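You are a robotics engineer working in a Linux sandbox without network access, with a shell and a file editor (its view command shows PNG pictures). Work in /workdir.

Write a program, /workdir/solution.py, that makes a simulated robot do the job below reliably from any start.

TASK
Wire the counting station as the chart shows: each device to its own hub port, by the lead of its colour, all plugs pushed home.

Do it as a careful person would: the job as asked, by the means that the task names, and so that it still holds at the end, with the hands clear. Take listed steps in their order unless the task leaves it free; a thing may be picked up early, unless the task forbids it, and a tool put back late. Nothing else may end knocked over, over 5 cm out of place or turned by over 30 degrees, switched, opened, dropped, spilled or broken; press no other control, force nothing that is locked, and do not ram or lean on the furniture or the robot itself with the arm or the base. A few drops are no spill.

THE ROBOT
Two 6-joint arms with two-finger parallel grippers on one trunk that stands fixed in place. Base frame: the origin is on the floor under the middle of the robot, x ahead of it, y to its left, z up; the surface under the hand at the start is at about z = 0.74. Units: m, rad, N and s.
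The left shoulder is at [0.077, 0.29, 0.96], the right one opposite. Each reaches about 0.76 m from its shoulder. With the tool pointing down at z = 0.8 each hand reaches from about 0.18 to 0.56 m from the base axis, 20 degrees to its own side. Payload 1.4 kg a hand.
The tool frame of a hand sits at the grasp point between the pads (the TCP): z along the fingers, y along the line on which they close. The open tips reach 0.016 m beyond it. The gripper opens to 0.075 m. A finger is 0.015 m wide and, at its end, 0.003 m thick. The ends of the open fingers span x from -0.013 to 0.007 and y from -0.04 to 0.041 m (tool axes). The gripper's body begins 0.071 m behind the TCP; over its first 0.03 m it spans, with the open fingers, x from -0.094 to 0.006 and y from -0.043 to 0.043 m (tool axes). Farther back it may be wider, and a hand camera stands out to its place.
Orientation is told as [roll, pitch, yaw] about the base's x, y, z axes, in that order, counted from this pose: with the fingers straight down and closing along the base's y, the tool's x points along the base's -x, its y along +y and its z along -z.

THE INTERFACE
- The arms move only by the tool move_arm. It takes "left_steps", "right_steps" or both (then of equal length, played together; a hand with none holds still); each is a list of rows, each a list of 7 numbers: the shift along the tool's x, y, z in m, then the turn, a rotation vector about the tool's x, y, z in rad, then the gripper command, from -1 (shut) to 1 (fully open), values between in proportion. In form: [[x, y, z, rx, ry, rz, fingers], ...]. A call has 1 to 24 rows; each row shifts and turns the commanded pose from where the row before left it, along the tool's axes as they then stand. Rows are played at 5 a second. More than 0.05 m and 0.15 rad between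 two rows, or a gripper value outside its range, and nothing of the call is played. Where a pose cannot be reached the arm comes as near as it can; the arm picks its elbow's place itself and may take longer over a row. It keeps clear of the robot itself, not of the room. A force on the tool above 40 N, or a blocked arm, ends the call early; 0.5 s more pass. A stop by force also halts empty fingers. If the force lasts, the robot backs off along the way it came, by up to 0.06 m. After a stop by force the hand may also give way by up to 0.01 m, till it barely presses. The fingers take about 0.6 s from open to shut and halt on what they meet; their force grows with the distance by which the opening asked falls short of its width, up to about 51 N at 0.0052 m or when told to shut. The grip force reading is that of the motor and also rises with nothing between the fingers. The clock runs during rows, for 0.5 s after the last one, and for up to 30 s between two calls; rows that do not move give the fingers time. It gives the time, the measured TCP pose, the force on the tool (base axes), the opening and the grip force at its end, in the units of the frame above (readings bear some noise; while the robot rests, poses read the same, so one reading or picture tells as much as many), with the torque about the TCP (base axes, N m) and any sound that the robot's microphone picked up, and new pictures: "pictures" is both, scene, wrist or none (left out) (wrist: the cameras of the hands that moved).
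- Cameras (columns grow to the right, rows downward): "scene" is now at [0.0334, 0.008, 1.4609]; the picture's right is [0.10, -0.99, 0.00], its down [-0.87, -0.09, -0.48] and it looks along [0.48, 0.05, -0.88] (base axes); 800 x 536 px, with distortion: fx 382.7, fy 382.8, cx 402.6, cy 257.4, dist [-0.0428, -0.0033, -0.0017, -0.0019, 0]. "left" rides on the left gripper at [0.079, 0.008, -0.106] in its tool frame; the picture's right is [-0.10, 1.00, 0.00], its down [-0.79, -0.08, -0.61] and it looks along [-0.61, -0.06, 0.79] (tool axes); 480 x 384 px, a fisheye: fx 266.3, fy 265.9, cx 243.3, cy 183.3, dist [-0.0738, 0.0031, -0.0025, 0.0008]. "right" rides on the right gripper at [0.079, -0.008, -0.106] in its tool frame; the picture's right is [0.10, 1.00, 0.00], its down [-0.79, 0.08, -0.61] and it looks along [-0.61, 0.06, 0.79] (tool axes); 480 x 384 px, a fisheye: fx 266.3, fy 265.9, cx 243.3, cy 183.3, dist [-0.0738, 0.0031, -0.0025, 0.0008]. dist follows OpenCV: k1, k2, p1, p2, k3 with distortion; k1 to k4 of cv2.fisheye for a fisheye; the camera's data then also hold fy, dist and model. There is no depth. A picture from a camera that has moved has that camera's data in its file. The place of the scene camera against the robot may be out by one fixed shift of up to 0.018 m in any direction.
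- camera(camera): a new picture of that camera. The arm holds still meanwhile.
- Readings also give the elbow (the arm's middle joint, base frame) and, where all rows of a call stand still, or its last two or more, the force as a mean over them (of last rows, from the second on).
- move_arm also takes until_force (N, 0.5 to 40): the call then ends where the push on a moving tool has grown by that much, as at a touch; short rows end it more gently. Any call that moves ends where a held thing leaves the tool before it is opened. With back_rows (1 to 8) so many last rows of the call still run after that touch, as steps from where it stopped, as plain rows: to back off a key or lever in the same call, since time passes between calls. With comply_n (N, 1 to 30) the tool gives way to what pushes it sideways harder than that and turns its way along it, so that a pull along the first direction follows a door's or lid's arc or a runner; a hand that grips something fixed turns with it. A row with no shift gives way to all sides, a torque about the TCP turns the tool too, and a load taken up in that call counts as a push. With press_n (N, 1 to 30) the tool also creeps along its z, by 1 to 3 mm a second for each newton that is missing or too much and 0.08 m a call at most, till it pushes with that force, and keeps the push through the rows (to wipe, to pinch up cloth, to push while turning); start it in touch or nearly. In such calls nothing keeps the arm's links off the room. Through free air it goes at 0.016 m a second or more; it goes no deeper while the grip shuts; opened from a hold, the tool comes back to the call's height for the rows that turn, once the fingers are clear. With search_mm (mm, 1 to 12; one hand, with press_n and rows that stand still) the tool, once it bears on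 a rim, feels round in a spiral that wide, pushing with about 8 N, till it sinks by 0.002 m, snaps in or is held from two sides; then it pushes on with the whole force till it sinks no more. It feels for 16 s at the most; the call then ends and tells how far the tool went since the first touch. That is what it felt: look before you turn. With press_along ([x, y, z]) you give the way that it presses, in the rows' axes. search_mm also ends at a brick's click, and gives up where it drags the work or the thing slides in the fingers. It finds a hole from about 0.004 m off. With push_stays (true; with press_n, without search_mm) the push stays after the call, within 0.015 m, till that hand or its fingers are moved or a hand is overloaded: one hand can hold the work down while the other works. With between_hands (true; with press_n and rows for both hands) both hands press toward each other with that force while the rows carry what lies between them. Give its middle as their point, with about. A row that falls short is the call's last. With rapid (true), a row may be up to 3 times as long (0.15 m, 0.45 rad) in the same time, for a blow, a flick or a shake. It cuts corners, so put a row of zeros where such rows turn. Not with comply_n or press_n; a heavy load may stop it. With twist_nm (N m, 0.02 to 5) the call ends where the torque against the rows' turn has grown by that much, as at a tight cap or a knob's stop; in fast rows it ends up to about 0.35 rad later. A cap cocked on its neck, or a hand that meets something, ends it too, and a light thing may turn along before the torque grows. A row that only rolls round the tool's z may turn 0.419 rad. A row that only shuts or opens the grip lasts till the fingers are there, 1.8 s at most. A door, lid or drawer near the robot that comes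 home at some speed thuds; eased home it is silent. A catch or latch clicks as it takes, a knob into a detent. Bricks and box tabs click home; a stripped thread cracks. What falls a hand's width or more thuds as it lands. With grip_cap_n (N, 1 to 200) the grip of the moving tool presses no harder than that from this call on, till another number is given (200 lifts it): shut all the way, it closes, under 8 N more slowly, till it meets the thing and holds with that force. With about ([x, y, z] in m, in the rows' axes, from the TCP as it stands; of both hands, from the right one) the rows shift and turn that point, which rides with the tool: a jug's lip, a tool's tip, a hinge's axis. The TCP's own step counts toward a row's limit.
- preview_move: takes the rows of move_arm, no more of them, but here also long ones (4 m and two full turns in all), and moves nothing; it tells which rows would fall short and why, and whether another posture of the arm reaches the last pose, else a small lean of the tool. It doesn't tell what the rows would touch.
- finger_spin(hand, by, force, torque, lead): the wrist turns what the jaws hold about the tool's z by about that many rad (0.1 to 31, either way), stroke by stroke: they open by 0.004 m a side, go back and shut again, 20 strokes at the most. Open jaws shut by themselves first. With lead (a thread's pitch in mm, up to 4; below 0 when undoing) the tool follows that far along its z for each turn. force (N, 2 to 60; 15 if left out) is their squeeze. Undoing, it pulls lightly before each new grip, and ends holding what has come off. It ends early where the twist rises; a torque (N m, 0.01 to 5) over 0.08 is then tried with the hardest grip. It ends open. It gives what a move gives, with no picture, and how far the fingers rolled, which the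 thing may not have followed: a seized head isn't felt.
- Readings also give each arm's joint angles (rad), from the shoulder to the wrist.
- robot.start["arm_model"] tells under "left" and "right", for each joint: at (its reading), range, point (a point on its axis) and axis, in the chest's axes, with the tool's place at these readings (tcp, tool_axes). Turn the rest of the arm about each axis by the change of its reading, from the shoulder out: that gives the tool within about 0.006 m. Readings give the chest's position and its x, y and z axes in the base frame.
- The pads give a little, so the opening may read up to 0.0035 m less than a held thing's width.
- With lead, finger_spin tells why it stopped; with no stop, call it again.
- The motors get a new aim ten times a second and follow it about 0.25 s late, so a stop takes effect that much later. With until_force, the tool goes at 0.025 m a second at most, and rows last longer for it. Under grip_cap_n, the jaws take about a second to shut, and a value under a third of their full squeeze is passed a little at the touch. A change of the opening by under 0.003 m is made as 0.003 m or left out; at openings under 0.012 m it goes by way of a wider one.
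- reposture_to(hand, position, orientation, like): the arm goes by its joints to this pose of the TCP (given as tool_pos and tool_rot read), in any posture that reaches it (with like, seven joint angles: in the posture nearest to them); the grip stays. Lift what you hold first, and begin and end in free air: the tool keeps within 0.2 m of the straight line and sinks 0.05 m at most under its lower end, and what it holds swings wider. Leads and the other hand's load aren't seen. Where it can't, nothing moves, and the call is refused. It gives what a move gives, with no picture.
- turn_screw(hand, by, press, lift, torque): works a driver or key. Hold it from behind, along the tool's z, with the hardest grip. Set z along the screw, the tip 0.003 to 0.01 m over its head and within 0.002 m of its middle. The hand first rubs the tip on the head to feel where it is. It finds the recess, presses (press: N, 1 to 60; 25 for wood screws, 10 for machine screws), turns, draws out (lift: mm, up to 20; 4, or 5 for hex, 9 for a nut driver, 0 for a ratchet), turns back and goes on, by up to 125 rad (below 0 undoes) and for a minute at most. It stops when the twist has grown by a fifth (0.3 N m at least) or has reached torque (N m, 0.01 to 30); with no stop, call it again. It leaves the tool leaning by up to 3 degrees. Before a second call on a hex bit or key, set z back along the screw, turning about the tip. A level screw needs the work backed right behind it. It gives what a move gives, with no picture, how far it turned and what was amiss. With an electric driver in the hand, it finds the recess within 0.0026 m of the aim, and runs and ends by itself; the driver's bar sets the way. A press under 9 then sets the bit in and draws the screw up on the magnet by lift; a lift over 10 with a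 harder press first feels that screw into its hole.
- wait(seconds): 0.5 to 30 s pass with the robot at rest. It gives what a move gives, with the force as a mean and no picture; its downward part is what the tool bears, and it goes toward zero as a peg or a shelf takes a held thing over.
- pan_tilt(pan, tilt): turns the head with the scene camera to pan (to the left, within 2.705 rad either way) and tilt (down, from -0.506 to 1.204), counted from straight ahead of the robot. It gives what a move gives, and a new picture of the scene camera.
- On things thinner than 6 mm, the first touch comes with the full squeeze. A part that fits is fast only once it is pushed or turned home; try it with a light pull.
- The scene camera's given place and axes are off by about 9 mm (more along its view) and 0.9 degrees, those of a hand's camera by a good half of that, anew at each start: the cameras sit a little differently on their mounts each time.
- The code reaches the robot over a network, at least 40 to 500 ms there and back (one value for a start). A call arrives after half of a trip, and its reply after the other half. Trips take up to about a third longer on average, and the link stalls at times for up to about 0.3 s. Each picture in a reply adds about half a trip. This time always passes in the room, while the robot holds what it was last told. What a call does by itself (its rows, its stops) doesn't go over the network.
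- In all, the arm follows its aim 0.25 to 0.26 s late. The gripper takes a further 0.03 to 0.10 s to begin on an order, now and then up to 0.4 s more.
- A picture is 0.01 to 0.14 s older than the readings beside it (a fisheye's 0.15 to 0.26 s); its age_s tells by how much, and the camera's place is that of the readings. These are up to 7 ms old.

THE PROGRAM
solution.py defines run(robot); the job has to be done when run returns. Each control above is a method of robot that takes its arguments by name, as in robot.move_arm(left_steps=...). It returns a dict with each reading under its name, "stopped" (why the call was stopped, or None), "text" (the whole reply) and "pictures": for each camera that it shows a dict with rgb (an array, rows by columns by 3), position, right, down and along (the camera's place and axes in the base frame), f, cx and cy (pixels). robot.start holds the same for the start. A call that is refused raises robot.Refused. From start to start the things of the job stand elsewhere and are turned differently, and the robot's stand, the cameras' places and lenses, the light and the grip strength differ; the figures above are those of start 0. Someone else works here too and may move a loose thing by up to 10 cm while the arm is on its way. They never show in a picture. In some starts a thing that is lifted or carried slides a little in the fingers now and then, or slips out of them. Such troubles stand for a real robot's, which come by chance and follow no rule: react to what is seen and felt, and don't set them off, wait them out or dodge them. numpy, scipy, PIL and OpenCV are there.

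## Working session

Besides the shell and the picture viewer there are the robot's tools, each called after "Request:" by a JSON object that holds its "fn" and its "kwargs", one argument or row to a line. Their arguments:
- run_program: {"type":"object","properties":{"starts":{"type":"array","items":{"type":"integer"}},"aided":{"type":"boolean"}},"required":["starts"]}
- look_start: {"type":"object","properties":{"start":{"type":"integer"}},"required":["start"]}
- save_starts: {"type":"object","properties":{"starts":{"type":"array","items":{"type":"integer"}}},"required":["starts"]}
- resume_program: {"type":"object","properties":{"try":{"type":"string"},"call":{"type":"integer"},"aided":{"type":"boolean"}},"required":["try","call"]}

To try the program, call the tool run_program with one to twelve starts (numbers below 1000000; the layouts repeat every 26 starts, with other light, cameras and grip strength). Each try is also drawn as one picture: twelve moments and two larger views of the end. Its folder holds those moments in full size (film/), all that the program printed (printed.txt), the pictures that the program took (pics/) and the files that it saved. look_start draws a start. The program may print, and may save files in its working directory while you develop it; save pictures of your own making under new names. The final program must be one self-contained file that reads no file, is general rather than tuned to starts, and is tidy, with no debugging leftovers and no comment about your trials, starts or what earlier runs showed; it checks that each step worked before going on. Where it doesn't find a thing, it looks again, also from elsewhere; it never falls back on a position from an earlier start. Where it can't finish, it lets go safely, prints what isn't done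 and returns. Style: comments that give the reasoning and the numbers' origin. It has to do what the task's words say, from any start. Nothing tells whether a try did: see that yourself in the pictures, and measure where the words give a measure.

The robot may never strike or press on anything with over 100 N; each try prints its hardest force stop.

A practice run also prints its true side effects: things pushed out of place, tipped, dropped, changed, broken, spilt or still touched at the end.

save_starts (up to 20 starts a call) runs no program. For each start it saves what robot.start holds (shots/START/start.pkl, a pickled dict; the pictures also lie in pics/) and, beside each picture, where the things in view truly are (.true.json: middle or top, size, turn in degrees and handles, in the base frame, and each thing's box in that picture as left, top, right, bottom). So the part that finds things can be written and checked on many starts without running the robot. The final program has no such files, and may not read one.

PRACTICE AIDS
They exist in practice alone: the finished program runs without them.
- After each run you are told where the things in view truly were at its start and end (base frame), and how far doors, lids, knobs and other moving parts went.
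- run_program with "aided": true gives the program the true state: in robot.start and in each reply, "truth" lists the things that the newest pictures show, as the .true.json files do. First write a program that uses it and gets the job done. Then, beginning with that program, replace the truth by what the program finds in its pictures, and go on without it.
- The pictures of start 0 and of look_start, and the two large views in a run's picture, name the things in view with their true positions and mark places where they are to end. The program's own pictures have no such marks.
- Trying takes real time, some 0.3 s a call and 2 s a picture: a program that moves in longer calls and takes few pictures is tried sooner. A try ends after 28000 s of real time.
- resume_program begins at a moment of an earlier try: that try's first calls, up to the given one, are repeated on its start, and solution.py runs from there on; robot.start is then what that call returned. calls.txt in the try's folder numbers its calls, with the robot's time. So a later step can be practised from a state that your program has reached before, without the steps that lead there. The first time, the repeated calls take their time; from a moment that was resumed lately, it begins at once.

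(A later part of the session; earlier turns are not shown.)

```bash
cd /workdir; cat dev/p1_base.py
```

```text
"""Wires the counting station: four leads, each from a device to its own hub port.

The chart gives every device a colour, which its lead and the labels round its two ports repeat. The labels
therefore tell which plug goes where. They also serve as marks: against them each hand camera measures where
its soft arm truly is.

Each lead is first carried by both plugs to a free place before its ports. Then one hand takes a plug, the other
watches from the side, and short pecks find the port. A plug counts as home once it has snapped in and is seen
flush with the hand off. Every step starts from a new picture, so a lead that was moved or has slipped is simply
found and taken again.
"""
from collections import namedtuple
from copy import copy
from itertools import permutations, product

import cv2
import numpy as np
from scipy.ndimage import map_coordinates
from scipy.spatial import cKDTree
from scipy.spatial.transform import Rotation

# ---------------------------------------------------------------------------
# The station. Its frame lies on the table under the middle of the hub's front:
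# x runs into the devices, y to the left, z up. The devices are bolted down with
# their fronts in one plane. Sizes are measured from rectified hand pictures.
# ---------------------------------------------------------------------------
TABLE_Z = 0.74
LABEL_SIZE = (0.0397, 0.0408)   # each port sits in a label of its lead's colour
LABEL_DEPTH = 0.0005    # a label's thickness; from above, its upper edge is seen at the back
LABEL_Z = 0.040         # height of a label's middle
PORT_Z = 0.034          # height of a port's middle
PORTS = [               # name, y, the plug that it takes
    ("feeder", 0.3172, "barrel"), ("scale", 0.1806, "jack"),
    ("hub", 0.066, "flat"), ("hub", 0.022, "flat"),
    ("hub", -0.022, "flat"), ("hub", -0.066, "flat"),
    ("scanner", -0.1651, "square"), ("printer", -0.2904, "slim")]
DEVICES = np.array([    # boxes as x from, x to, y from, y to, z from, z to, and the radius of their upright edges
    (0, 0.10, 0.270, 0.364, 0, 0.066, 0), (-0.004, 0.106, 0.262, 0.372, 0, 0.118, 0.055),       # feeder and its bowl
    (0, 0.11, 0.125, 0.236, 0, 0.075, 0), (0, 0.07, -0.090, 0.090, 0, 0.066, 0),                # scale, hub
    (0, 0.07, -0.204, -0.126, 0, 0.066, 0), (0.012, 0.068, -0.190, -0.140, 0, 0.142, 0),        # scanner and its head
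    (0, 0.11, -0.341, -0.240, 0, 0.066, 0), (0.030, 0.11, -0.340, -0.240, 0, 0.105, 0)])        # printer and its roll
COLOURS = {             # hue from, hue to, least saturation (about half of a plug's own; the table has under 0.1)
    "red": (-28, 20, 0.36), "yellow": (33, 72, 0.40), "green": (88, 168, 0.27), "blue": (192, 255, 0.33)}


class Trouble(Exception):
    """A step did not work; the caller may try it afresh."""


# ---------------------------------------------------------------------------
# Poses: 4 x 4 matrices. A twist is a shift followed by a rotation vector.
# ---------------------------------------------------------------------------
def turn(vector):
    return cv2.Rodrigues(np.asarray(vector, float))[0]


def rotvec(matrix):
    return Rotation.from_matrix(matrix).as_rotvec()


def pose(rotation=np.eye(3), place=(0, 0, 0)):
    out = np.eye(4)
    out[:3, :3], out[:3, 3] = rotation, place
    return out


def shift(x, y, z):
    return pose(place=(x, y, z))


def inverse(frame):
    return pose(frame[:3, :3].T, -frame[:3, :3].T @ frame[:3, 3])


def apply(frame, points):
    return np.asarray(points, float) @ frame[:3, :3].T + frame[:3, 3]


def twist_pose(twist):
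    return pose(turn(twist[3:]), twist[:3])


def pose_twist(frame):
    return np.r_[frame[:3, 3], rotvec(frame[:3, :3])]


def euler(roll, pitch, yaw):
    return turn([0, 0, yaw]) @ turn([0, pitch, 0]) @ turn([roll, 0, 0])


def hand_axes(roll, pitch, yaw):
    return euler(roll, pitch, yaw) @ np.diag([-1.0, 1.0, -1.0])


def hand_angles(frame):
    return Rotation.from_matrix(frame[:3, :3] @ np.diag([-1.0, 1.0, -1.0])).as_euler("xyz")


def raised(frame, height):
    """The pose moved straight up to that height, unless it is higher already."""
    return shift(0, 0, max(0, height - frame[2, 3])) @ frame


def heading(frame):
    return np.arctan2(frame[1, 0], frame[0, 0])


def tilt(frame):
    """How far a frame's x points down."""
    return -np.arcsin(np.clip(frame[2, 0], -1, 1))


def wrap(angle):
    return (angle + np.pi) % (2 * np.pi) - np.pi


def unit(vectors):
    return vectors / (np.linalg.norm(vectors, axis=-1, keepdims=True) + 1e-12)


# ---------------------------------------------------------------------------
# Pictures
# ---------------------------------------------------------------------------
def sample(image, pixels):
    """Bilinear values of a one-channel image; 0 outside of it."""
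    return map_coordinates(image, [pixels[..., 1], pixels[..., 0]], order=1)


class View:
    """One picture with its lens, its colour masks and its camera's pose."""

    def __init__(self, picture):
        self.lens = picture
        axes = np.array([picture["right"], picture["down"], picture["along"]]).T
        self.told = pose(Rotation.from_matrix(axes).as_matrix(), picture["position"])
        self.pose = self.told
        rgb = picture["rgb"].astype(np.float32)
        # Most of what is in view is grey, which gives the camera's colour cast.
        top, low = rgb.max(2), rgb.min(2)
        grey = rgb[(top > 60) & (top < 240) & (top - low < 0.3 * top)]
        if len(grey):
            rgb /= np.median(grey / grey.mean(1, keepdims=True), axis=0)
        self.rgb = rgb
        smooth = cv2.GaussianBlur(rgb, (0, 0), 0.6)
        hue, saturation, self.value = cv2.split(cv2.cvtColor(smooth / 255, cv2.COLOR_RGB2HSV))
        saturation *= saturation * self.value > 0.075       # the grain of dark things is no colour
        self.tints = {colour: saturation / least * ((hue - a) % 360 < b - a)
                      for colour, (a, b, least) in COLOURS.items()}
        self.masks = {colour: (tint > 1).astype(np.float32) for colour, tint in self.tints.items()}

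    def pixels(self, points):
        """Where points given in the camera's own frame appear."""
        lens, (x, y, z) = self.lens, np.moveaxis(np.asarray(points, float), -1, 0)
        d = lens["dist"]
        if lens["model"] == "fisheye":
            radius = np.hypot(x, y) + 1e-12
            angle = np.arctan2(radius, z)
            scale = angle * np.polyval([d[3], d[2], d[1], d[0], 1], np.minimum(angle, 1.6) ** 2) / radius
            u, v = x * scale, y * scale
        else:
            x, y = x / z, y / z
            r2 = np.minimum(x * x + y * y, 2.5)
            scale = np.polyval([d[4], d[1], d[0], 1], r2)
            u = x * scale + 2 * d[2] * x * y + d[3] * (r2 + 2 * x * x)
            v = y * scale + d[2] * (r2 + 2 * y * y) + 2 * d[3] * x * y
        return np.stack([lens["f"] * u + lens["cx"], lens["fy"] * v + lens["cy"]], -1)

    def project(self, points):
        return self.pixels(apply(inverse(self.pose), points))

    def rays(self, pixels):
        lens = self.lens
        matrix = np.array([[lens["f"], 0, lens["cx"]], [0, lens["fy"], lens["cy"]], [0, 0, 1]])
        undo = cv2.fisheye.undistortPoints if lens["model"] == "fisheye" else cv2.undistortPoints
        flat = undo(np.asarray(pixels, float).reshape(-1, 1, 2), matrix, np.array(lens["dist"], float))
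        return np.c_[flat[:, 0], np.ones(len(flat))] @ self.pose[:3, :3].T

    def on_level(self, pixels, height):
        """The points at that height which these pixels show."""
        rays = self.rays(pixels)
        return self.pose[:3, 3] + rays * (height - self.pose[2, 3]) / rays[:, 2:]

    def sees(self, pixels, margin=3):
        rows, columns = self.value.shape
        return np.all((pixels > margin) & (pixels < [columns - 1 - margin, rows - 1 - margin]), axis=-1)

    def edges(self, colour, pixels, normals, reach):
        """How far along each normal the colour ends, to a part of a pixel; NaN for no edge."""
        # Sheen pales a plug and its glow tints the table, so a fall of the tint is sought, not a level.
        steps = np.arange(-reach - 2, reach + 2.01, 0.5)
        tint = np.minimum(sample(self.tints[colour], pixels[:, None] + steps[:, None] * normals[:, None]), 1.6)
        fall = tint[:, :-4] - tint[:, 4:]
        worth = np.where((tint[:, 4:] < 1) & (fall > 0.4), fall, 0) / (1 + (steps[2:-2] / (reach + 1)) ** 2)
        coarse = steps[2:-2][worth.argmax(1)]
        # The edge lies where the colour is half way from the inner to the outer one.
        fine = coarse[:, None] + np.arange(-2.25, 2.3, 0.25)
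        line = pixels[:, None] + fine[..., None] * normals[:, None]
        colours = np.stack([sample(self.rgb[..., c], line) for c in range(3)], -1)
        contrast = colours[:, 0] - colours[:, -1]
        power = (contrast ** 2).sum(1)
        share = ((colours - colours[:, -1:]) * contrast[:, None]).sum(2) / (power[:, None] + 1e-6)
        found = fine[:, 0] + 0.25 * (np.clip(share, 0, 1).sum(1) - 0.5)
        good = (worth.max(1) > 0) & (power > 20 ** 2) & self.sees(line[:, 0]) & self.sees(line[:, -1])
        return np.where(good, found, np.nan)


def slopes(function, steps):
    """Numerical Jacobian of a function of a vector at zero, and its value there."""
    value = function(np.zeros(len(steps)))
    return np.stack([(function(row) - value) / h for row, h in zip(np.diag(steps), steps)], -1), value


TWIST_STEPS = np.array([1e-5] * 3 + [1e-4] * 3)


# ---------------------------------------------------------------------------
# The labels, as marks that tell where a camera truly is
# ---------------------------------------------------------------------------
class Station:
    def __init__(self, frame, colours):
        self.frame = frame          # in the robot's base frame, as the head camera has it
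        self.colours = colours      # of the labels, in the order of PORTS
        along = np.linspace(-0.4, 0.4, 13)
        rim = [(t, s / 2, 0, s) for s in (1, -1) for t in along] + [(s / 2, t, s, 0) for s in (1, -1) for t in along]
        rim = np.array(rim)
        self.rims = [np.c_[(rim[:, 1] + 0.5) * LABEL_DEPTH, [y, LABEL_Z] + rim[:, :2] * LABEL_SIZE]
                     for _, y, _ in PORTS]
        self.outward = np.c_[0 * rim[:, 0], rim[:, 2:]]

    def align(self, view):
        """Swing the camera until the labels fall on their colours; good to a few pixels."""
        masks = {colour: cv2.GaussianBlur(mask, (0, 0), 2) for colour, mask in view.masks.items()}
        rims = np.array(self.rims)[:, ::3]
        points = apply(inverse(view.pose), np.stack([rims - 0.006 * self.outward[::3],
                                                     rims + 0.006 * self.outward[::3]], 1))
        best = np.zeros(3)
        for spacing, count in ((0.03, (6, 6, 2)), (0.01, (3, 3, 5))):
            grid = np.stack(np.meshgrid(*[np.arange(-n, n + 1) for n in count]), -1).reshape(-1, 3)
            swings = best + grid * spacing
            pixels = view.pixels(np.einsum("lspi,nij->lsnpj", points, Rotation.from_rotvec(swings).as_matrix()))
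            score = sum(sample(masks[colour], at[0]).sum(1) - 0.5 * sample(masks[colour], at[1]).sum(1)
                        for colour, at in zip(self.colours, pixels))
            best = swings[score.argmax()]
        view.pose = view.pose @ pose(turn(best))

    def locate(self, view, doubt, hidden=None):
        """Fit view.pose to the labels' edges, given the covariance of its present value.

        Returns what the picture alone says about the pose (information matrix and
        gradient), and the number of edge points that agree.
        """
        expected, prior = view.pose, np.linalg.inv(doubt)
        spread = view.lens["f"] * np.sqrt(np.trace(doubt[:3, :3]) / 0.18 ** 2 + np.trace(doubt[3:, 3:]))
        if spread > 14:
            self.align(view)
        for reach in ((9, 6, 3, 2) if spread > 4 else (5, 3, 2)):
            points, targets, normals = [np.zeros((0, 3))], [np.zeros((0, 2))], [np.zeros((0, 2))]
            for colour, rim in zip(self.colours, self.rims):
                pixels = view.project(rim)
                if np.ptp(pixels, axis=0).min() < 7 or not view.sees(pixels).any():
                    continue
                tangent = unit(view.project(rim + 1e-3 * np.cross(self.outward, [1, 0, 0])) - pixels)
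                normal = tangent[:, ::-1] * [1, -1]
                normal *= np.sign(((pixels - pixels.mean(0)) * normal).sum(1))[:, None]
                found = view.edges(colour, pixels, normal, reach)
                good = np.isfinite(found)
                if hidden is not None:
                    good &= sample(hidden, pixels) < 0.5
                points.append(rim[good])
                targets.append((pixels + found[:, None] * normal)[good])
                normals.append(normal[good])
            points, targets, normals = map(np.concatenate, (points, targets, normals))
            if len(points) < 20:
                view.pose = expected
                return np.zeros((6, 6)), np.zeros(6), 0
            for _ in range(3):
                jacobian, miss = slopes(lambda twist: (
                    (view.pixels(apply(inverse(view.pose @ twist_pose(twist)), points)) - targets) * normals).sum(1),
                    TWIST_STEPS)
                # Neighbouring edge points err together, so each counts as good to 0.6 px only.
                weight = 1 / (1 + (miss / (0.25 * reach)) ** 2) / 0.6 ** 2
                information, gradient = jacobian.T @ (weight[:, None] * jacobian), jacobian.T @ (weight * miss)
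                step = -np.linalg.solve(information + prior,
                                        gradient + prior @ pose_twist(inverse(expected) @ view.pose))
                view.pose = view.pose @ twist_pose(step)
        return information, gradient + information @ step, int((np.abs(miss) < 0.8).sum())


def find_station(view):
    """The station in a head picture: the row of label-sized patches with the ports' spacing."""
    patches = []
    for colour, mask in view.masks.items():
        solid = cv2.morphologyEx(cv2.morphologyEx(mask, cv2.MORPH_CLOSE, np.ones((3, 3))),
                                 cv2.MORPH_OPEN, np.ones((4, 4)))
        for outline in cv2.findContours(solid.astype(np.uint8), cv2.RETR_EXTERNAL, cv2.CHAIN_APPROX_NONE)[0]:
            points = view.on_level(outline[:, 0], TABLE_Z + LABEL_Z)[:, :2]
            if 0.025 < np.ptp(points[:, 1]) < 0.06 and np.ptp(points[:, 0]) < 0.06:
                patches.append((colour, (points.min(0) + points.max(0)) / 2))
    places = np.array([place for _, place in patches]).reshape(-1, 2)
    offsets = np.array([y for _, y, _ in PORTS])
    best = (np.inf, None, None)
    for place in places:
        for offset in offsets:
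            for yaw in np.arange(-0.4, 0.41, 0.02):
                left = np.array([-np.sin(yaw), np.cos(yaw)])
                gaps = np.linalg.norm((place + np.outer(offsets - offset, left))[:, None] - places, axis=2)
                cost = np.minimum(gaps.min(1), 0.02).sum()
                if cost < best[0]:
                    best = (cost, pose(euler(0, 0, yaw), [*(place - offset * left), TABLE_Z]), gaps)
    _, frame, gaps = best
    if frame is None or (gaps.min(1) < 0.016).sum() < 6:
        return None
    # A label's colour is the one that fills most of it, even if a lead runs across.
    view.pose = inverse(frame) @ view.told
    spots = np.stack(np.meshgrid([0], *[np.linspace(-0.012, 0.012, 7)] * 2), -1).reshape(-1, 3)
    colours = [max(COLOURS, key=lambda c: sample(view.masks[c], view.project(spots + [0, y, LABEL_Z])).sum())
               for y in offsets]
    if not sorted(colours[2:6]) == sorted(colours[:2] + colours[6:]) == sorted(COLOURS):
        return None
    station = Station(frame, colours)
    station.locate(view, HEAD_DOUBT)
    return station


HEAD_DOUBT = np.diag([0.01] * 3 + [0.012] * 3) ** 2    # the head camera's told pose: about 1 cm and 0.7 degrees
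```

```bash
cd /workdir; cat dev/p2_arm.py; cat tmp/views.py; cat tmp/res.sh; cat tmp/ed.py
```

```text
# ---------------------------------------------------------------------------
# An arm. Its readings are degrees off, mostly by a fixed error in each joint, by
# sag and by play. Every hand picture that shows labels refines a model of these
# errors, so that poses can be given and read in the station's frame.
# ---------------------------------------------------------------------------
JOINTS = [0, 1, 3, 4, 5, 6]     # the readings list seven; the third is a dummy
OPEN_WIDTH = 0.075
LIGHT_GRIP, FIRM_GRIP = 14, 200     # N; fingers that close on the table could wedge the hand with their full force
PLAY = 0.0025                   # half the play in the base joint, rad
OFFSETS, SAG, LAG, MOUNT, STAND = slice(0, 6), slice(6, 12), 12, slice(13, 19), slice(19, 25)
USUAL_ERRORS = np.r_[np.zeros(6), 0, 0.009, 0.002, 0.03, 0.06, 0, PLAY, np.zeros(12)]
ERROR_SPREAD = np.r_[0.015, 0.015, 0.015, 0.05, 0.05, 0.07,         # joint zeros, rad
                     1e-6, 0.01, 0.01, 0.06, 0.06, 0.06,            # sag, rad for each m of lever
                     0.001,                                         # play
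                     [0.004] * 3, [0.006] * 3,                      # hand camera on its mount
                     0.015, 0.015, 0.003, 0.004, 0.003, 0.015]      # robot against the station
STIFFNESS = np.array([80, 80, 80, 10, 10, 10])      # N m for each rad that a joint trails its command
FRICTION_SPAN = np.array([0.012, 0.022, 0.022, 0.016, 0.008, 0.008])    # a joint may ignore a turn this small, rad
JOINT_SCATTER = np.array([0.001, 0.0007, 0.001, 0.002, 0.002, 0.002])   # what the model leaves, rad
FINGERTIPS = np.array([[0.005, 0.039, 0.016], [0.005, -0.039, 0.016]])  # the open fingers' ends, seen by the camera
FINGER_END = FINGERTIPS.mean(0)
CAMERA_BALL = (0.079, 0, -0.106, 0.026)     # a sphere round the hand camera: x, y, z, radius
LEAST_MARKS = 25                # points on labels' edges that place a camera: half of one label's rim
SAFE_Z = 0.15                   # with the tool this high, the whole hand clears every device


def finger_outline(opening):
    """Corners of one finger in the tool's frame, from the hand's pictures and the robot's data."""
    return np.array([(0.005, 0.002, 0.016), (0.005, 0.013, -0.022), (0.008, 0.025, -0.058),
                     (-0.004, 0.002, 0.016), (-0.018, 0.003, -0.001), (-0.088, 0.025, -0.06)]) + [0, opening / 2, 0]


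def hand_shape(opening):
    """Spheres (x, y, z, radius) in the tool's frame that outline the hand."""
    tip, knee, heel, toe, nose, brow = finger_outline(opening)
    edges = [(toe, tip), (nose, knee), (brow, heel)]
    body = [((-0.094, 0, -0.071), (0.008, 0, -0.071)), ((-0.094, 0.048, -0.071), (0.008, 0.048, -0.071)),
            ((-0.094, 0.048, -0.1), (0.008, 0.05, -0.1))]
    points = np.concatenate([np.linspace(np.linspace(*a, 12), np.linspace(*b, 12), 12).reshape(-1, 3)
                             for strip in (edges, body) for a, b in zip(strip, strip[1:])])
    points = np.r_[points, points * [1, -1, 1]]
    return np.r_[np.c_[points, np.zeros(len(points))], [CAMERA_BALL, (-0.04, 0, -0.15, 0.05)]]


def box_gaps(points, boxes):
    """Each point's distance from the nearest of these boxes."""
    x, y, z = (np.maximum(boxes[:, 2 * axis] - points[:, axis, None], points[:, axis, None] - boxes[:, 2 * axis + 1])
               for axis in range(3))
    radii = boxes[:, 6]
    across = np.hypot(np.maximum(x + radii, 0), np.maximum(y + radii, 0)) - radii
    return np.hypot(np.maximum(across, 0), np.maximum(z, 0)).min(1)


def twists_at(frame, axes, points):
    """Columns: how the frame moves, in its own axes, for a turn about each of these lines."""
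    back = frame[:3, :3].T
    return np.vstack([back @ np.cross(axes, frame[:3, 3] - points).T, back @ axes.T])


class Arm:
    def __init__(self, robot, side):
        self.robot, self.side = robot, side
        self.sign = 1 if side == "left" else -1
        model, start = robot.start["arm_model"][side], robot.start
        chest = pose(np.array(start["chest axes"], float).T, start["chest position"])
        self.home = np.array(model["at"])[JOINTS]
        self.limits = np.array(model["range"])[JOINTS]
        self.points = apply(chest, np.array(model["point"])[JOINTS])
        self.axes = unit(np.array(model["axis"])[JOINTS] @ chest[:3, :3].T)
        self.tool = chest @ pose(Rotation.from_matrix(np.array(model["tool_axes"]).T).as_matrix(), model["tcp"])
        self.errors = USUAL_ERRORS.copy()
        self.covariance = np.diag(ERROR_SPREAD ** 2)
        self.sightings, self.tip_sightings = [], ([], [])
        self.station = None
        self.base = shift(0, 0, -TABLE_Z)   # the base frame in the station's, once that is found
        self.local = np.eye(4)      # what the last picture showed beyond the model
        self.joints, self.slack = self.home, 0.0
        self.sounds = []
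        self.note(start)
        self.command = self.read
        self.opening, self.squeeze = self.width, LIGHT_GRIP

    # -- kinematics ---------------------------------------------------------
    def chain(self, joints):
        """The tool's pose in the base frame, and the joints' axes and points."""
        frame, axes, points = np.eye(4), [], []
        for axis, point, angle in zip(self.axes, self.points, joints - self.home):
            axes.append(frame[:3, :3] @ axis)
            points.append(apply(frame, point))
            rotation = turn(axis * angle)
            frame = frame @ pose(rotation, point - rotation @ point)
        return frame @ self.tool, np.array(axes), np.array(points)

    def true_chain(self, joints, slack):
        """As chain, with the errors and in the station's frame; also each joint's lever for sag."""
        tool, axes, points = self.chain(joints)
        down, hand = [0, 0, -1], apply(tool, [-0.035, 0, -0.11])
        levers = (axes * np.cross(hand - points, down)).sum(1)
        levers[:3] += (axes[:3] * np.cross(points[3] - points[:3], down)).sum(1)
        true = joints + self.errors[OFFSETS] + self.errors[SAG] * levers
        true[0] -= self.errors[LAG] * slack
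        stand = twist_pose(self.errors[STAND]) @ self.base
        true_tool, axes, points = self.chain(true)
        return stand @ true_tool, axes @ stand[:3, :3].T, apply(stand, points), levers, tool

    def solve(self, goal, joints=None, margin=0.03):
        """Joint readings at which the tool truly is at the goal; None if it is out of reach."""
        joints = self.joints if joints is None else joints
        goal = inverse(self.local) @ goal
        for _ in range(40):
            tool, axes, points, _, _ = self.true_chain(joints, self.slack)
            miss = pose_twist(inverse(tool) @ goal)
            if np.abs(miss).max() < 5e-5:
                return joints
            jacobian = twists_at(tool, axes, points)
            step = np.linalg.solve(jacobian.T @ jacobian + 1e-5 * np.eye(6), jacobian.T @ miss)
            moved = np.clip(joints + step * min(1, 0.5 / np.abs(step).max()),
                            self.limits[:, 0] + margin, self.limits[:, 1] - margin)
            if np.abs(moved - joints).max() < 1e-5:
                break
            joints = moved
        return None

    def reaches(self, *goals, margin=0.08):
        joints = self.home
        for goal in goals:
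            # A quick test first: the last joint turns the hand by 2.06 rad from the arm's bearing at most.
            x, y, _ = goal[:3, 3] - apply(self.base, self.points[0])
            if np.hypot(x, y) > 0.68 or abs(hand_angles(goal)[2] - np.arctan2(y, x)) > 2.25:
                return False
            joints = self.solve(goal, joints, margin)
            if joints is None:
                return False
        return True

    def clearance(self, tool, opening, boxes):
        """The hand's least distance from the boxes, the table (but for the fingers) and the robot's own stand."""
        shape = hand_shape(opening)
        points, radii = apply(tool, shape[:, :3]), shape[:, 3]
        # The stand's plate begins 0.16 m ahead of the base's origin and is 0.83 m high; the arm keeps off it.
        x, y, z = apply(inverse(self.base), points).T
        stand = np.maximum(np.maximum(x - 0.165, z - 0.835), np.abs(y) - 0.43) - radii
        table = (points[:, 2] - radii)[shape[:, 2] < -0.03]
        return min((box_gaps(points, boxes) - radii).min(), stand.min(), table.min() - 0.004)

    # -- readings -----------------------------------------------------------
    def note(self, reply):
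        side = self.side
        joints = np.array(reply[side + "_joint angles"])[JOINTS]
        self.slack = np.clip(self.slack + (joints[0] - self.joints[0]) / PLAY, -1, 1)
        self.joints = joints
        self.read = pose(hand_axes(*reply[side + "_tool_rot"]), reply[side + "_tool_pos"])
        self.width = reply[side + "_width"]
        if reply.get("heard"):
            self.sounds.append(str(reply["heard"]))

    @property
    def pose(self):
        true, _, _, _, told = self.true_chain(self.joints, self.slack)
        return self.local @ true @ inverse(told) @ self.read

    def camera_model(self, joints, slack, told_camera):
        """The camera's modelled pose, its Jacobian in the errors, and the scatter around it."""
        true, axes, points, levers, told = self.true_chain(joints, slack)
        camera = true @ inverse(told) @ told_camera @ twist_pose(self.errors[MOUNT])
        by_joint = twists_at(camera, axes, points)
        jacobian = np.c_[by_joint, by_joint * levers, -slack * by_joint[:, 0], np.eye(6),
                         np.vstack([camera[:3, :3].T, np.zeros((3, 3))]),
                         twists_at(camera, np.eye(3), np.zeros((3, 3)))]
        scatter = (by_joint * JOINT_SCATTER ** 2) @ by_joint.T + np.diag([2e-4] * 3 + [5e-4] * 3) ** 2
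        return camera, jacobian, scatter

    def look(self, reply=None, hidden=None, learn=True):
        """A hand picture, located against the labels. The model learns from it, unless a load bends the arm."""
        if reply is None or self.side not in reply["pictures"]:
            reply = self.robot.camera(camera=self.side)
        view = View(reply["pictures"][self.side])
        state = (self.joints, self.slack, view.told)
        self.told_mount = inverse(self.read) @ view.told
        view.pose, jacobian, scatter = self.camera_model(*state)
        doubt = jacobian @ self.covariance @ jacobian.T + scatter
        information, gradient, view.marks = self.station.locate(view, doubt, hidden and hidden(view))
        if view.marks >= LEAST_MARKS:
            if learn:
                keep = np.eye(6) - information @ np.linalg.inv(information + np.linalg.inv(scatter))
                self.sightings.append((state, view.pose, keep @ information, keep @ gradient))
                self.calibrate()
            self.local = view.pose @ inverse(self.camera_model(*state)[0])
        else:
            view.pose = self.local @ self.camera_model(*state)[0]
        return view

    def finger_mask(self, view):
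        """The pixels of a picture, this hand's or the other's, that the fingers cover."""
        canvas = np.zeros(view.value.shape, np.float32)
        for side in (1, -1):
            outline = finger_outline(self.width)
            inner = outline * [1, 0, 1] + [0, self.width / 2, 0]
            paint(canvas, view.project(apply(self.pose, np.r_[outline, inner] * [1, side, 1])))
        return canvas

    @property
    def mount(self):
        """The camera in the tool's frame."""
        return self.told_mount @ twist_pose(self.errors[MOUNT])

    def note_fingertips(self, view):
        """Find the open fingers' ends against the table: they tie the camera to the tool."""
        grid = np.stack(np.meshgrid(*[np.arange(-30, 30, 0.25)] * 2), -1)
        for tip, sightings in zip(FINGERTIPS, self.tip_sightings):
            expected, behind = view.pixels(apply(inverse(self.mount), [tip, tip - [0, 0, 0.01]]))
            if not -0.24 < view.on_level(expected, 0)[0, 0] < -0.03:
                continue
            ahead = unit(expected - behind)
            pixels = expected + grid[..., :1] * ahead + grid[..., 1:] * ahead[::-1] * [1, -1]
            value = sample(view.value, pixels)
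            dark, bright = np.percentile(value, 2), np.median(value[:, -40:])
            _, parts = cv2.connectedComponents((value < 0.55 * dark + 0.45 * bright).astype(np.uint8))
            finger = parts == np.bincount(parts[:, 0], minlength=2)[1:].argmax() + 1
            widths = finger.sum(0)
            end = int((widths > 4).sum())
            # A finger is a narrow wedge; anything else is dark background that merged with it.
            if bright > 1.7 * dark and 50 < end < 225 and 12 < widths[end - 16] < 44 > widths[end - 48] / 1.7:
                sightings.append(pixels[int(round(np.nonzero(finger[:, end - 16:end])[0].mean())), end])
        self.eye = view
        self.calibrate()

    def fingertip_pixels(self):
        """The ends' places in the picture, once two sightings of each agree."""
        places = []
        for sightings in map(np.array, self.tip_sightings):
            agreeing = [sightings[np.linalg.norm(sightings - one, axis=1) < 1.5] for one in sightings]
            if max(map(len, agreeing), default=0) < 2:
                return None
            places.append(max(agreeing, key=len).mean(0))
        return np.array(places)

    def calibrate(self):
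        """Least squares of the arm's errors over all pictures so far."""
        tips = self.fingertip_pixels()
        for _ in range(3 if len(self.sightings) < 8 else 1):
            information = np.diag(ERROR_SPREAD ** -2.0)
            gradient = information @ (self.errors - USUAL_ERRORS)
            for state, seen, weight, slope in self.sightings:
                camera, jacobian, _ = self.camera_model(*state)
                miss = pose_twist(inverse(seen) @ camera)
                trust = 1 / (1 + miss @ weight @ miss / 30)     # pictures in contact or amiss count less
                information += trust * jacobian.T @ weight @ jacobian
                gradient += trust * jacobian.T @ (weight @ miss + slope)
            if tips is not None:
                jacobian, miss = slopes(lambda twist: (self.eye.pixels(
                    apply(inverse(self.mount @ twist_pose(twist)), FINGERTIPS)) - tips).ravel() / 0.5, TWIST_STEPS)
                information[MOUNT, MOUNT] += jacobian.T @ jacobian
                gradient[MOUNT] += jacobian.T @ miss
            self.covariance = np.linalg.inv(information)
            self.errors = self.errors - self.covariance @ gradient

    # -- motion -------------------------------------------------------------
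    def play(self, rows, picture=False, may_stop=False):
        """Send rows of (shift, turn) at the present opening, and follow the commanded pose."""
        grip = float(np.clip(2 * self.opening / OPEN_WIDTH - 1, -1, 1))
        for first in range(0, len(rows), 24):
            part, last = rows[first:first + 24], first + 24 >= len(rows)
            reply = self.robot.move_arm(**{self.side + "_steps": [[*map(float, row), grip] for row in part]},
                                        pictures="wrist" if picture and last else "none", grip_cap_n=self.squeeze)
            self.note(reply)
            for row in part:
                self.command = self.command @ twist_pose(np.asarray(row, float))
            # After a stop the robot goes on from where it is.
            why = reply["stopped"] or ("out of reach" in reply["text"] and "out of reach")
            if why:
                self.command = self.read
                self.note(self.robot.wait(seconds=0.5))     # it may still be backing off
                if not may_stop:
                    raise Trouble(f"the {self.side} arm stopped ({why})")
                return {"stopped": why, "pictures": {}}
        return reply

    def rows_to(self, commands, speeds):
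        """Rows through these commanded poses, in m/s (one for all, or one each); a repeated pose is a pause."""
        rows, now = [], self.command
        for goal, speed in zip(commands, np.broadcast_to(speeds, len(commands))):
            travel, swing = goal[:3, 3] - now[:3, 3], rotvec(now[:3, :3].T @ goal[:3, :3])
            count = int(max(np.linalg.norm(travel) / min(speed / 5, 0.048),
                            np.linalg.norm(swing) / min(speed * 0.9, 0.14)) + 1)
            for _ in range(count):
                rows.append(np.r_[now[:3, :3].T @ travel, swing] / count)
                now = now @ twist_pose(rows[-1])
        return rows

    def nudge(self, x, y, z, speed, picture=False):
        """Shift the hand along the station's axes, as far as it will go."""
        rows = self.rows_to([inverse(self.base) @ shift(x, y, z) @ self.base @ self.command], speed)
        return self.play(rows + [np.zeros(6)] * picture, picture, may_stop=True)

    def touch_down(self):
        """Lower the hand until a finger's end, or the camera, is on the table. Friction may swallow a centimetre."""
        for _ in range(3):
            height = min(apply(self.pose, FINGER_END)[2] - abs(self.pose[2, 1]) * self.width / 2,
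                         apply(self.pose, CAMERA_BALL[:3])[2] - CAMERA_BALL[3] - 0.002)
            if height < 0.0015 or self.read[2, 3] - self.command[2, 3] > 0.009:     # there, or held up by something
                break
            if self.nudge(0, 0, -height - 0.002, 0.025)["stopped"]:     # slowly, since the knock grows with the speed
                break

    def joints_for(self, goal, near=None):
        for joints in (near, self.home):
            joints = self.solve(goal, joints)
            if joints is not None:
                return joints
        raise Trouble(f"the {self.side} hand cannot reach {goal[:3, 3].round(3)}")

    def wind_up(self, joints, point, force):
        """How far the soft joints' commands must lead, for a point of the tool to push with this force."""
        tool, axes, points, _, _ = self.true_chain(joints, self.slack)
        return np.cross(axes, apply(tool, point) - points) @ force / STIFFNESS

    def move(self, *goals, speed=0.2, rest=0, picture=False):
        """Go through true poses; speed in m/s. The yaw never passes 180 degrees, which no wrist can."""
        commands, now, joints = [], self.pose, self.joints
        for goal in goals:
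            a, b = (np.r_[frame[:3, 3], hand_angles(frame)] for frame in (now, goal))
            count = int(max(np.linalg.norm((b - a)[:3]) / min(speed / 5, 0.048),
                            np.linalg.norm((b - a)[3:]) / min(speed * 0.9, 0.14)) * 1.1 + 1)
            way = [joints]
            for point in np.linspace(a, b, count + 1)[1:]:
                way.append(self.solve(pose(hand_axes(*point[3:]), point[:3]), way[-1]))
                if way[-1] is None:     # the straight way leaves the reach; the way by the joints never does
                    way = np.linspace(joints, self.joints_for(goal, joints), count + 1)
                    break
            commands += [self.chain(step)[0] for step in way[1:]]
            now, joints = goal, way[-1]
        return self.play(self.rows_to(commands, speed) + [np.zeros(6)] * (rest + picture), picture)

    def travel(self, goal, height=SAFE_Z, **options):
        """Straight up, across at that height, and straight down to the goal."""
        self.local = np.eye(4)
        return self.move(self.highest(self.pose, height), self.highest(goal, height), goal, **options)

    def highest(self, frame, height):
        """The pose raised as near to that height as the arm can."""
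        for z in np.arange(height, frame[2, 3], -0.02):
            if self.reaches(raised(frame, z), margin=0.04):
                return raised(frame, z)
        return frame

    def grip(self, opening, rest=1, **options):
        self.opening = opening
        return self.play([np.zeros(6)] * rest, **options)

    def settle(self, goal, tolerance=0.0006, tries=5):
        """Friction leaves the tool millimetres off: add what is missing to the command."""
        for _ in range(tries):
            miss = pose_twist(inverse(self.pose) @ goal)
            if np.linalg.norm(miss[:3]) < tolerance and np.linalg.norm(miss[3:]) < 0.02:
                return True
            self.play(self.rows_to([self.command @ twist_pose(0.8 * miss)], 0.05))
        return False

    def park(self):
        """Up and out to the side, clear of the head camera's view and of the other arm."""
        place, angles = [0.22, 0.47 * self.sign, TABLE_Z + 0.25], [0, -0.3, 0]
        aside = pose(hand_axes(*angles), place)
        if np.linalg.norm(self.read[:3, 3] - place) < 0.03:
            return
        self.local = np.eye(4)
        try:
            self.move(self.highest(self.pose, SAFE_Z), self.base @ aside, speed=0.24)
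        except Trouble:     # too near to the robot's own body for the straight way: get clear of the table at least
            self.nudge(0, 0, max(0, SAFE_Z - self.pose[2, 3]), 0.1)
        # This makes the commanded pose exactly known again, whatever stops there were.
        self.note(self.robot.reposture_to(hand=self.side, position=place, orientation=angles))
        self.command = aside
import sys,glob,json,pickle,cv2,numpy as np
sys.path.insert(0,'/workdir/dev')
from sol import *
def looks(run):
    d='/workdir/runs/'+run
    R=pickle.load(open(d+'/rec.pkl','rb'))
    P=[(f,json.load(open(f))) for f in sorted(glob.glob(d+'/pics/*.json'),key=lambda f:int(f.split('/')[-1].split('_')[0])) if 'scene' not in f and 'true' not in f]
    k=len(P)-1
    for r in R[::-1]:
        j=k
        while j>=0 and not (r['side'] in P[j][0] and np.allclose(P[j][1]['position'],r['lens']['position'],atol=1e-6)): j-=1
        if j>=0: r['file']=P[j][0][:-5]+'.png';k=j-1
    return R
def view(r):
    v=View(dict(r['lens'],rgb=cv2.imread(r['file'])[:,:,::-1]));v.pose=r['pose'];v.marks=0;return v
#!/bin/bash
# res.sh RUN CALL "code"
cat > /workdir/solution.py <<EOF
import sys; sys.path.insert(0,'/workdir/dev')
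from harness import *
def run(robot):
    try:
        job=start(robot,'/workdir/runs/$1/cp_$(printf %03d $2).pkl');L={l.colour:l for l in job.leads}
        $3
    finally: finish()
EOF
def sub(f,a,b,n=1):
    f='/workdir/dev/'+f;s=open(f).read(); assert s.count(a)==n,(f,a,s.count(a)); open(f,'w').write(s.replace(a,b))
def between(f,a,b,new):
    f='/workdir/dev/'+f;s=open(f).read(); i=s.index(a); j=s.index(b,i+1) if b else len(s); open(f,'w').write(s[:i]+new+s[j:])
A,P,H,J,B='p2_arm.py','p3_plug.py','p4_hold.py','p5_job.py','p1_base.py'
```

```bash
cd /workdir; cat dev/harness.py; ls runs | tail -30; grep -n -i "setback\|Not plugged\|All eight" runs/050_start127/printed.txt | head -40
```

```text
import resource,sys,pickle,time,traceback,os
sys.path.insert(0,'/workdir/dev')
import sol
from sol import *
np.set_printoptions(linewidth=200,suppress=True)
sys.stdout=open('log.txt','w',buffering=1) if '/runs/' in os.getcwd() else sys.stdout
REC=[];G=dict(verb=1,calls=0,t=0,job=None,img=0,truth=None)
def show(P): return '%s %s'%((P[:3,3]*1000).round(1),np.degrees(hand_angles(P)).round(1))
def showp(P): return '%s %s'%((P[:3,3]*1000).round(1),np.degrees(Rotation.from_matrix(P[:3,:3]).as_euler('xyz')).round(1))
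def desc(p): return 'None' if p is None else '%s %s%s(%4.0f,%4.0f,%4.0f) s%.0f f%.2f m%.2f'%(p.colour,p.kind,'^%.0f'%np.degrees(p.roll) if abs(p.roll)>0.07 else '',*(p.middle[:2]*1000),np.degrees(heading(p.frame)),p.score,p.fill,p.match)
def say(*a): print('%4d %5.0f'%(G['calls'],G['t']),*a,flush=True)
class Spy:
    def __init__(s,r): s.r=r;s.start=r.start;s.Refused=r.Refused
    def __getattr__(s,k):
        f=getattr(s.r,k)
        def g(**kw):
            if G['calls']>G.get('limit',640): raise SystemExit
            r=f(**kw);G['calls']+=1;G['t']=r.get('t',G['t'])
            if r.get('stopped') or r.get('heard') or 'out of reach' in r['text']: say('   !',k,r.get('stopped'),r.get('heard'),[l for l in r['text'].split('\n') if 'reach' in l or ': ' not in l])
            if 'truth' in r and r['truth']: G['truth']=r['truth']
            return r
        return g
def wrapm(cls,name,after=None,before=None):
    f=getattr(cls,name)
    def g(self,*a,**k):
        if before: before(self,*a,**k)
        r=f(self,*a,**k)
        if after: after(self,r,*a,**k)
        return r
    setattr(cls,name,g)
def overlay(view,plugs,name,centre=None,Z=4,W=130,H=110,pts=None):
    u=view.project(plugs[0].middle if centre is None else centre)
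    x0,y0=int(u[0]-W/2),int(u[1]-H/2)
    im=cv2.getRectSubPix(view.lens['rgb'],(W,H),(float(np.clip(x0+(W-1)/2,0,479)),float(np.clip(y0+(H-1)/2,0,383))))
    im=cv2.resize(im[:,:,::-1],None,fx=Z,fy=Z,interpolation=cv2.INTER_CUBIC)
    f=lambda px:((px-[x0,y0]+0.5)*Z-0.5)
    for p in plugs:
        for q in f(p.outline(view)[1]): cv2.circle(im,tuple(np.round(q).astype(int)),1,(255,255,255),-1)
        m=view.project(apply(p.frame,p.shape.metal));cv2.polylines(im,[np.round(f(m[hull(m)])).astype(np.int32)],True,(255,0,255),1)
    if pts is not None:
        for q in f(view.project(pts)): cv2.circle(im,tuple(np.round(q).astype(int)),2,(0,255,255),-1)
    im=np.ascontiguousarray(im[::-1,::-1]) if view.lens['model']=='fisheye' else im
    cv2.putText(im,'%d c%d %s'%(G['img'],G['calls'],name),(5,18),0,0.6,(0,255,255),2)
    cv2.imwrite('ov_%03d_%03d.jpg'%(G['calls'],G['img']),im);G['img']+=1
def topview(view,name):
    y,x=np.meshgrid(np.arange(0.58,-0.6,-0.0015),np.arange(0.14,-0.27,-0.0015))
    u=view.project(np.stack([x,y,0*x+0.004],-1)).astype(np.float32)
    im=cv2.remap(view.lens['rgb'],u[...,0],u[...,1],cv2.INTER_CUBIC)[:,:,::-1].copy()
    cv2.putText(im,name,(5,18),0,0.6,(0,255,255),2)
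    return im
def a_look(arm,v,*a,**k):
    G['view']=v
    REC.append(dict(kind='look',call=G['calls'],side=arm.side,lens={k:x for k,x in v.lens.items() if k!='rgb'},pose=v.pose.copy(),tool=arm.pose,mount=arm.mount,marks=v.marks,joints=arm.joints,read=arm.read,command=arm.command))
wrapm(Arm,'look',a_look)
def a_play(arm,r,*a,**k):
    G['F']=arm.base[:3,:3]@r.get(arm.side+'_force',[0,0,0])
    if G['verb']>1: say('     ',arm.side[0],show(arm.pose),'lag',((arm.read[:3,3]-arm.command[:3,3])*1000).round(1),'F',G['F'].round(1),'w',arm.width)
wrapm(Arm,'play',a_play)
def checkpoint(job):
    r=job.robot;job.robot=None
    for a in job.arms: a.robot=None
    pickle.dump((job,G['calls']),open('cp_%03d.pkl'%G['calls'],'wb'))
    job.robot=r
    for a in job.arms: a.robot=r
def slim(v):
    v.rgb=v.value=v.tints=v.masks=None
def a_survey(job,r):
    say('SURVEY home',sorted(job.home))
    cv2.imwrite('top_%03d.jpg'%G['calls'],topview(job.view,'call %d'%G['calls']))
    keep=job.view;import copy;job.view=copy.copy(keep);slim(job.view)
    for a in job.arms: slim(a.eye)
    checkpoint(job);job.view=keep
wrapm(Job,'survey',a_survey)
wrapm(Job,'loose_plugs',lambda j,r,l,v,*a:(say('  sees',v.lens['model'][:4],*map(desc,r.values())),[overlay(v,[p for p in r.values() if p],'hover',Z=2,W=260,H=220) for _ in [0] if v.lens['model']=='fisheye' and any(r.values())]))
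wrapm(Pair,'found_again',lambda p,r,v,*a:say('  pair',desc(r),'w %.1f gap %.1f'%(r.shape.width*1000,r.gap*1000),r.tidy))
wrapm(Hold,'part',None,lambda h,p:(say('  part',*map(desc,p.plugs),'gap %.1f'%(p.gap*1000)),overlay(G['view'],p.plugs,'part')))
wrapm(Plug,'found_again',lambda p,r,v,*a:(say('  hover',desc(r),'tilt %.0f'%np.degrees(tilt(r.frame)),'off',((r.middle-p.middle)*1000).round(1),'marks',v.marks),overlay(v,[r],'hover')))
wrapm(Hold,'carry',None,lambda h,g,*a,**k:say('  carry',h.arm.side,h.plug.kind,show(g),a))
wrapm(Job,'detour',lambda j,r,*a,**k:say('  detour',r[0].arm.side,'pitch',r[0].pitch,'rev',r[0].reverse,'lean',r[0].lean,'->',show(r[1])))
_att=Job.attempt
def att(self,step,*a):
    def inner(*a):
        try: step(*a)
        except Trouble: raise
        except Exception:
            traceback.print_exc(file=sys.stdout);raise
    return _att(self,inner,*a)
Job.attempt=att
def whole(robot):
    init=Job.__init__
    def grab(self,r): init(self,r);G['job']=self
    Job.__init__=grab
    try: sol.run(Spy(robot))
    finally: finish()
wrapm(Hold,'take',lambda h,r:(say('  took',h.arm.side,'pitch',h.grasp[1:],desc(h.plug),'w %.1f'%(h.arm.width*1000),'held',showp(h.held),'end in plug',(apply(inverse(h.held),FINGER_END)*1000).round(1)),overlay(G['view'],getattr(h.plug,'plugs',[h.plug]),'take')))
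def a_measure(h,r,*a):
    v=G['view'];e=apply(inverse(port_frame(h.port))@h.plug.frame,[h.plug.shape.tip,0,0])
    say('    tip',h.plug.kind,(e*1000).round(1),'rpy',np.degrees(Rotation.from_matrix(h.plug.frame[:3,:3]).as_euler('xyz')).round(1),'m%.2f'%h.plug.match,'end',(apply(inverse(h.held),FINGER_END)*1000).round(1)[::2],'p%.1f'%np.degrees(Rotation.from_matrix(h.held[:3,:3]).as_euler('xyz'))[1],'F',G['F'].round(0),'marks',v.marks)
    REC[-1].update(plug=(h.plug.colour,h.plug.kind,h.plug.frame.copy()),holder=h.arm.pose,port=h.port,width=h.arm.width)
    overlay(v,[h.plug],'tip',pts=apply(port_frame(h.port),[[0,0,0]]),Z=6,W=86,H=73)
wrapm(Hold,'measure',a_measure)
def a_insp(j,p,v,hid,port):
    say('  inspect',port,'none' if p is None else 'x %.1f m%.2f'%(p.frame[0,3]*1000,p.match),'marks',v.marks)
    overlay(v,[p or Plug(j.station.colours[port],PORTS[port][2],port_frame(port))],'inspect',Z=6,W=86,H=73)
wrapm(Job,'seated',a_insp)
wrapm(Hold,'joints',None,lambda h,*a,**k:k.get('force',0)>8 and k.get('lean')==(0,0) and G.get('lastpush')!=G['calls'] and not G.update(lastpush=G['calls']) and say('    push',h.plug.kind,k['force']))
def a_prep(job,r):
    for a in job.arms: say('cal',a.side,len(a.sightings),a.fingertip_pixels() is not None,np.degrees(a.errors[:6]).round(1))
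    say('station',showp(job.station.frame))
wrapm(Job,'prepare',a_prep)
def start(robot,cp=None):
    spy=Spy(robot)
    if cp:
        job,G['calls']=pickle.load(open(cp,'rb'));job.robot=spy;job.__dict__.setdefault('failed',set())
        for a in job.arms: a.robot=spy;a.__dict__.setdefault('squeeze',14)
    else:
        job=Job(spy);job.prepare()
    G['job']=job
    return job
def finish():
    pickle.dump(REC,open('rec.pkl','wb'))
    say('END home',sorted(G['job'].home) if G['job'] else None,'cpu %.0f'%time.process_time(),'MB',resource.getrusage(0).ru_maxrss//1000)
def spy_fit(cls):
    f=cls.fit_lying
    def g(self,view,doubt,hidden=None if cls is Plug else 0):
        top=isinstance(doubt,tuple) and not G.get('infit')
        if top: G['infit']=1
        try:
            r=f(self,view,doubt,hidden)
            if top:
                loose=f(self,view,0.0025,hidden)
                say('  takefit',self.kind,'along',doubt[0],'marks',view.marks,'m %.2f loose %.2f'%(r.match,loose.match),'moved',((r.middle-self.middle)*1000).round(1),((loose.middle-self.middle)*1000).round(1),[(round(p.match,2),round(p.support)) for p in getattr(r,'plugs',[r])])
                pickle.dump((self,view.lens,view.pose,view.marks,(hidden>0.5),doubt,G['job'].hold.grasp[1:],G['job'].hold.arm.pose),open('tf_%03d.pkl'%G['calls'],'wb'))
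            return r
        finally:
            if top: G['infit']=0
    cls.fit_lying=g
spy_fit(Plug);spy_fit(Pair)
047_start115
047_start116
047_start117
047_start118
047_start119
048_start120
048_start121
048_start122
048_start123
048_start124
048_start125
048_start431210
048_start5022
048_start5023
048_start5024
048_start77777
048_start900001
049_start77777
050_start124
050_start126
050_start127
050_start128
050_start129
050_start130
050_start131
050_start132
050_start133
050_start134
050_start5022
050_start77777
```

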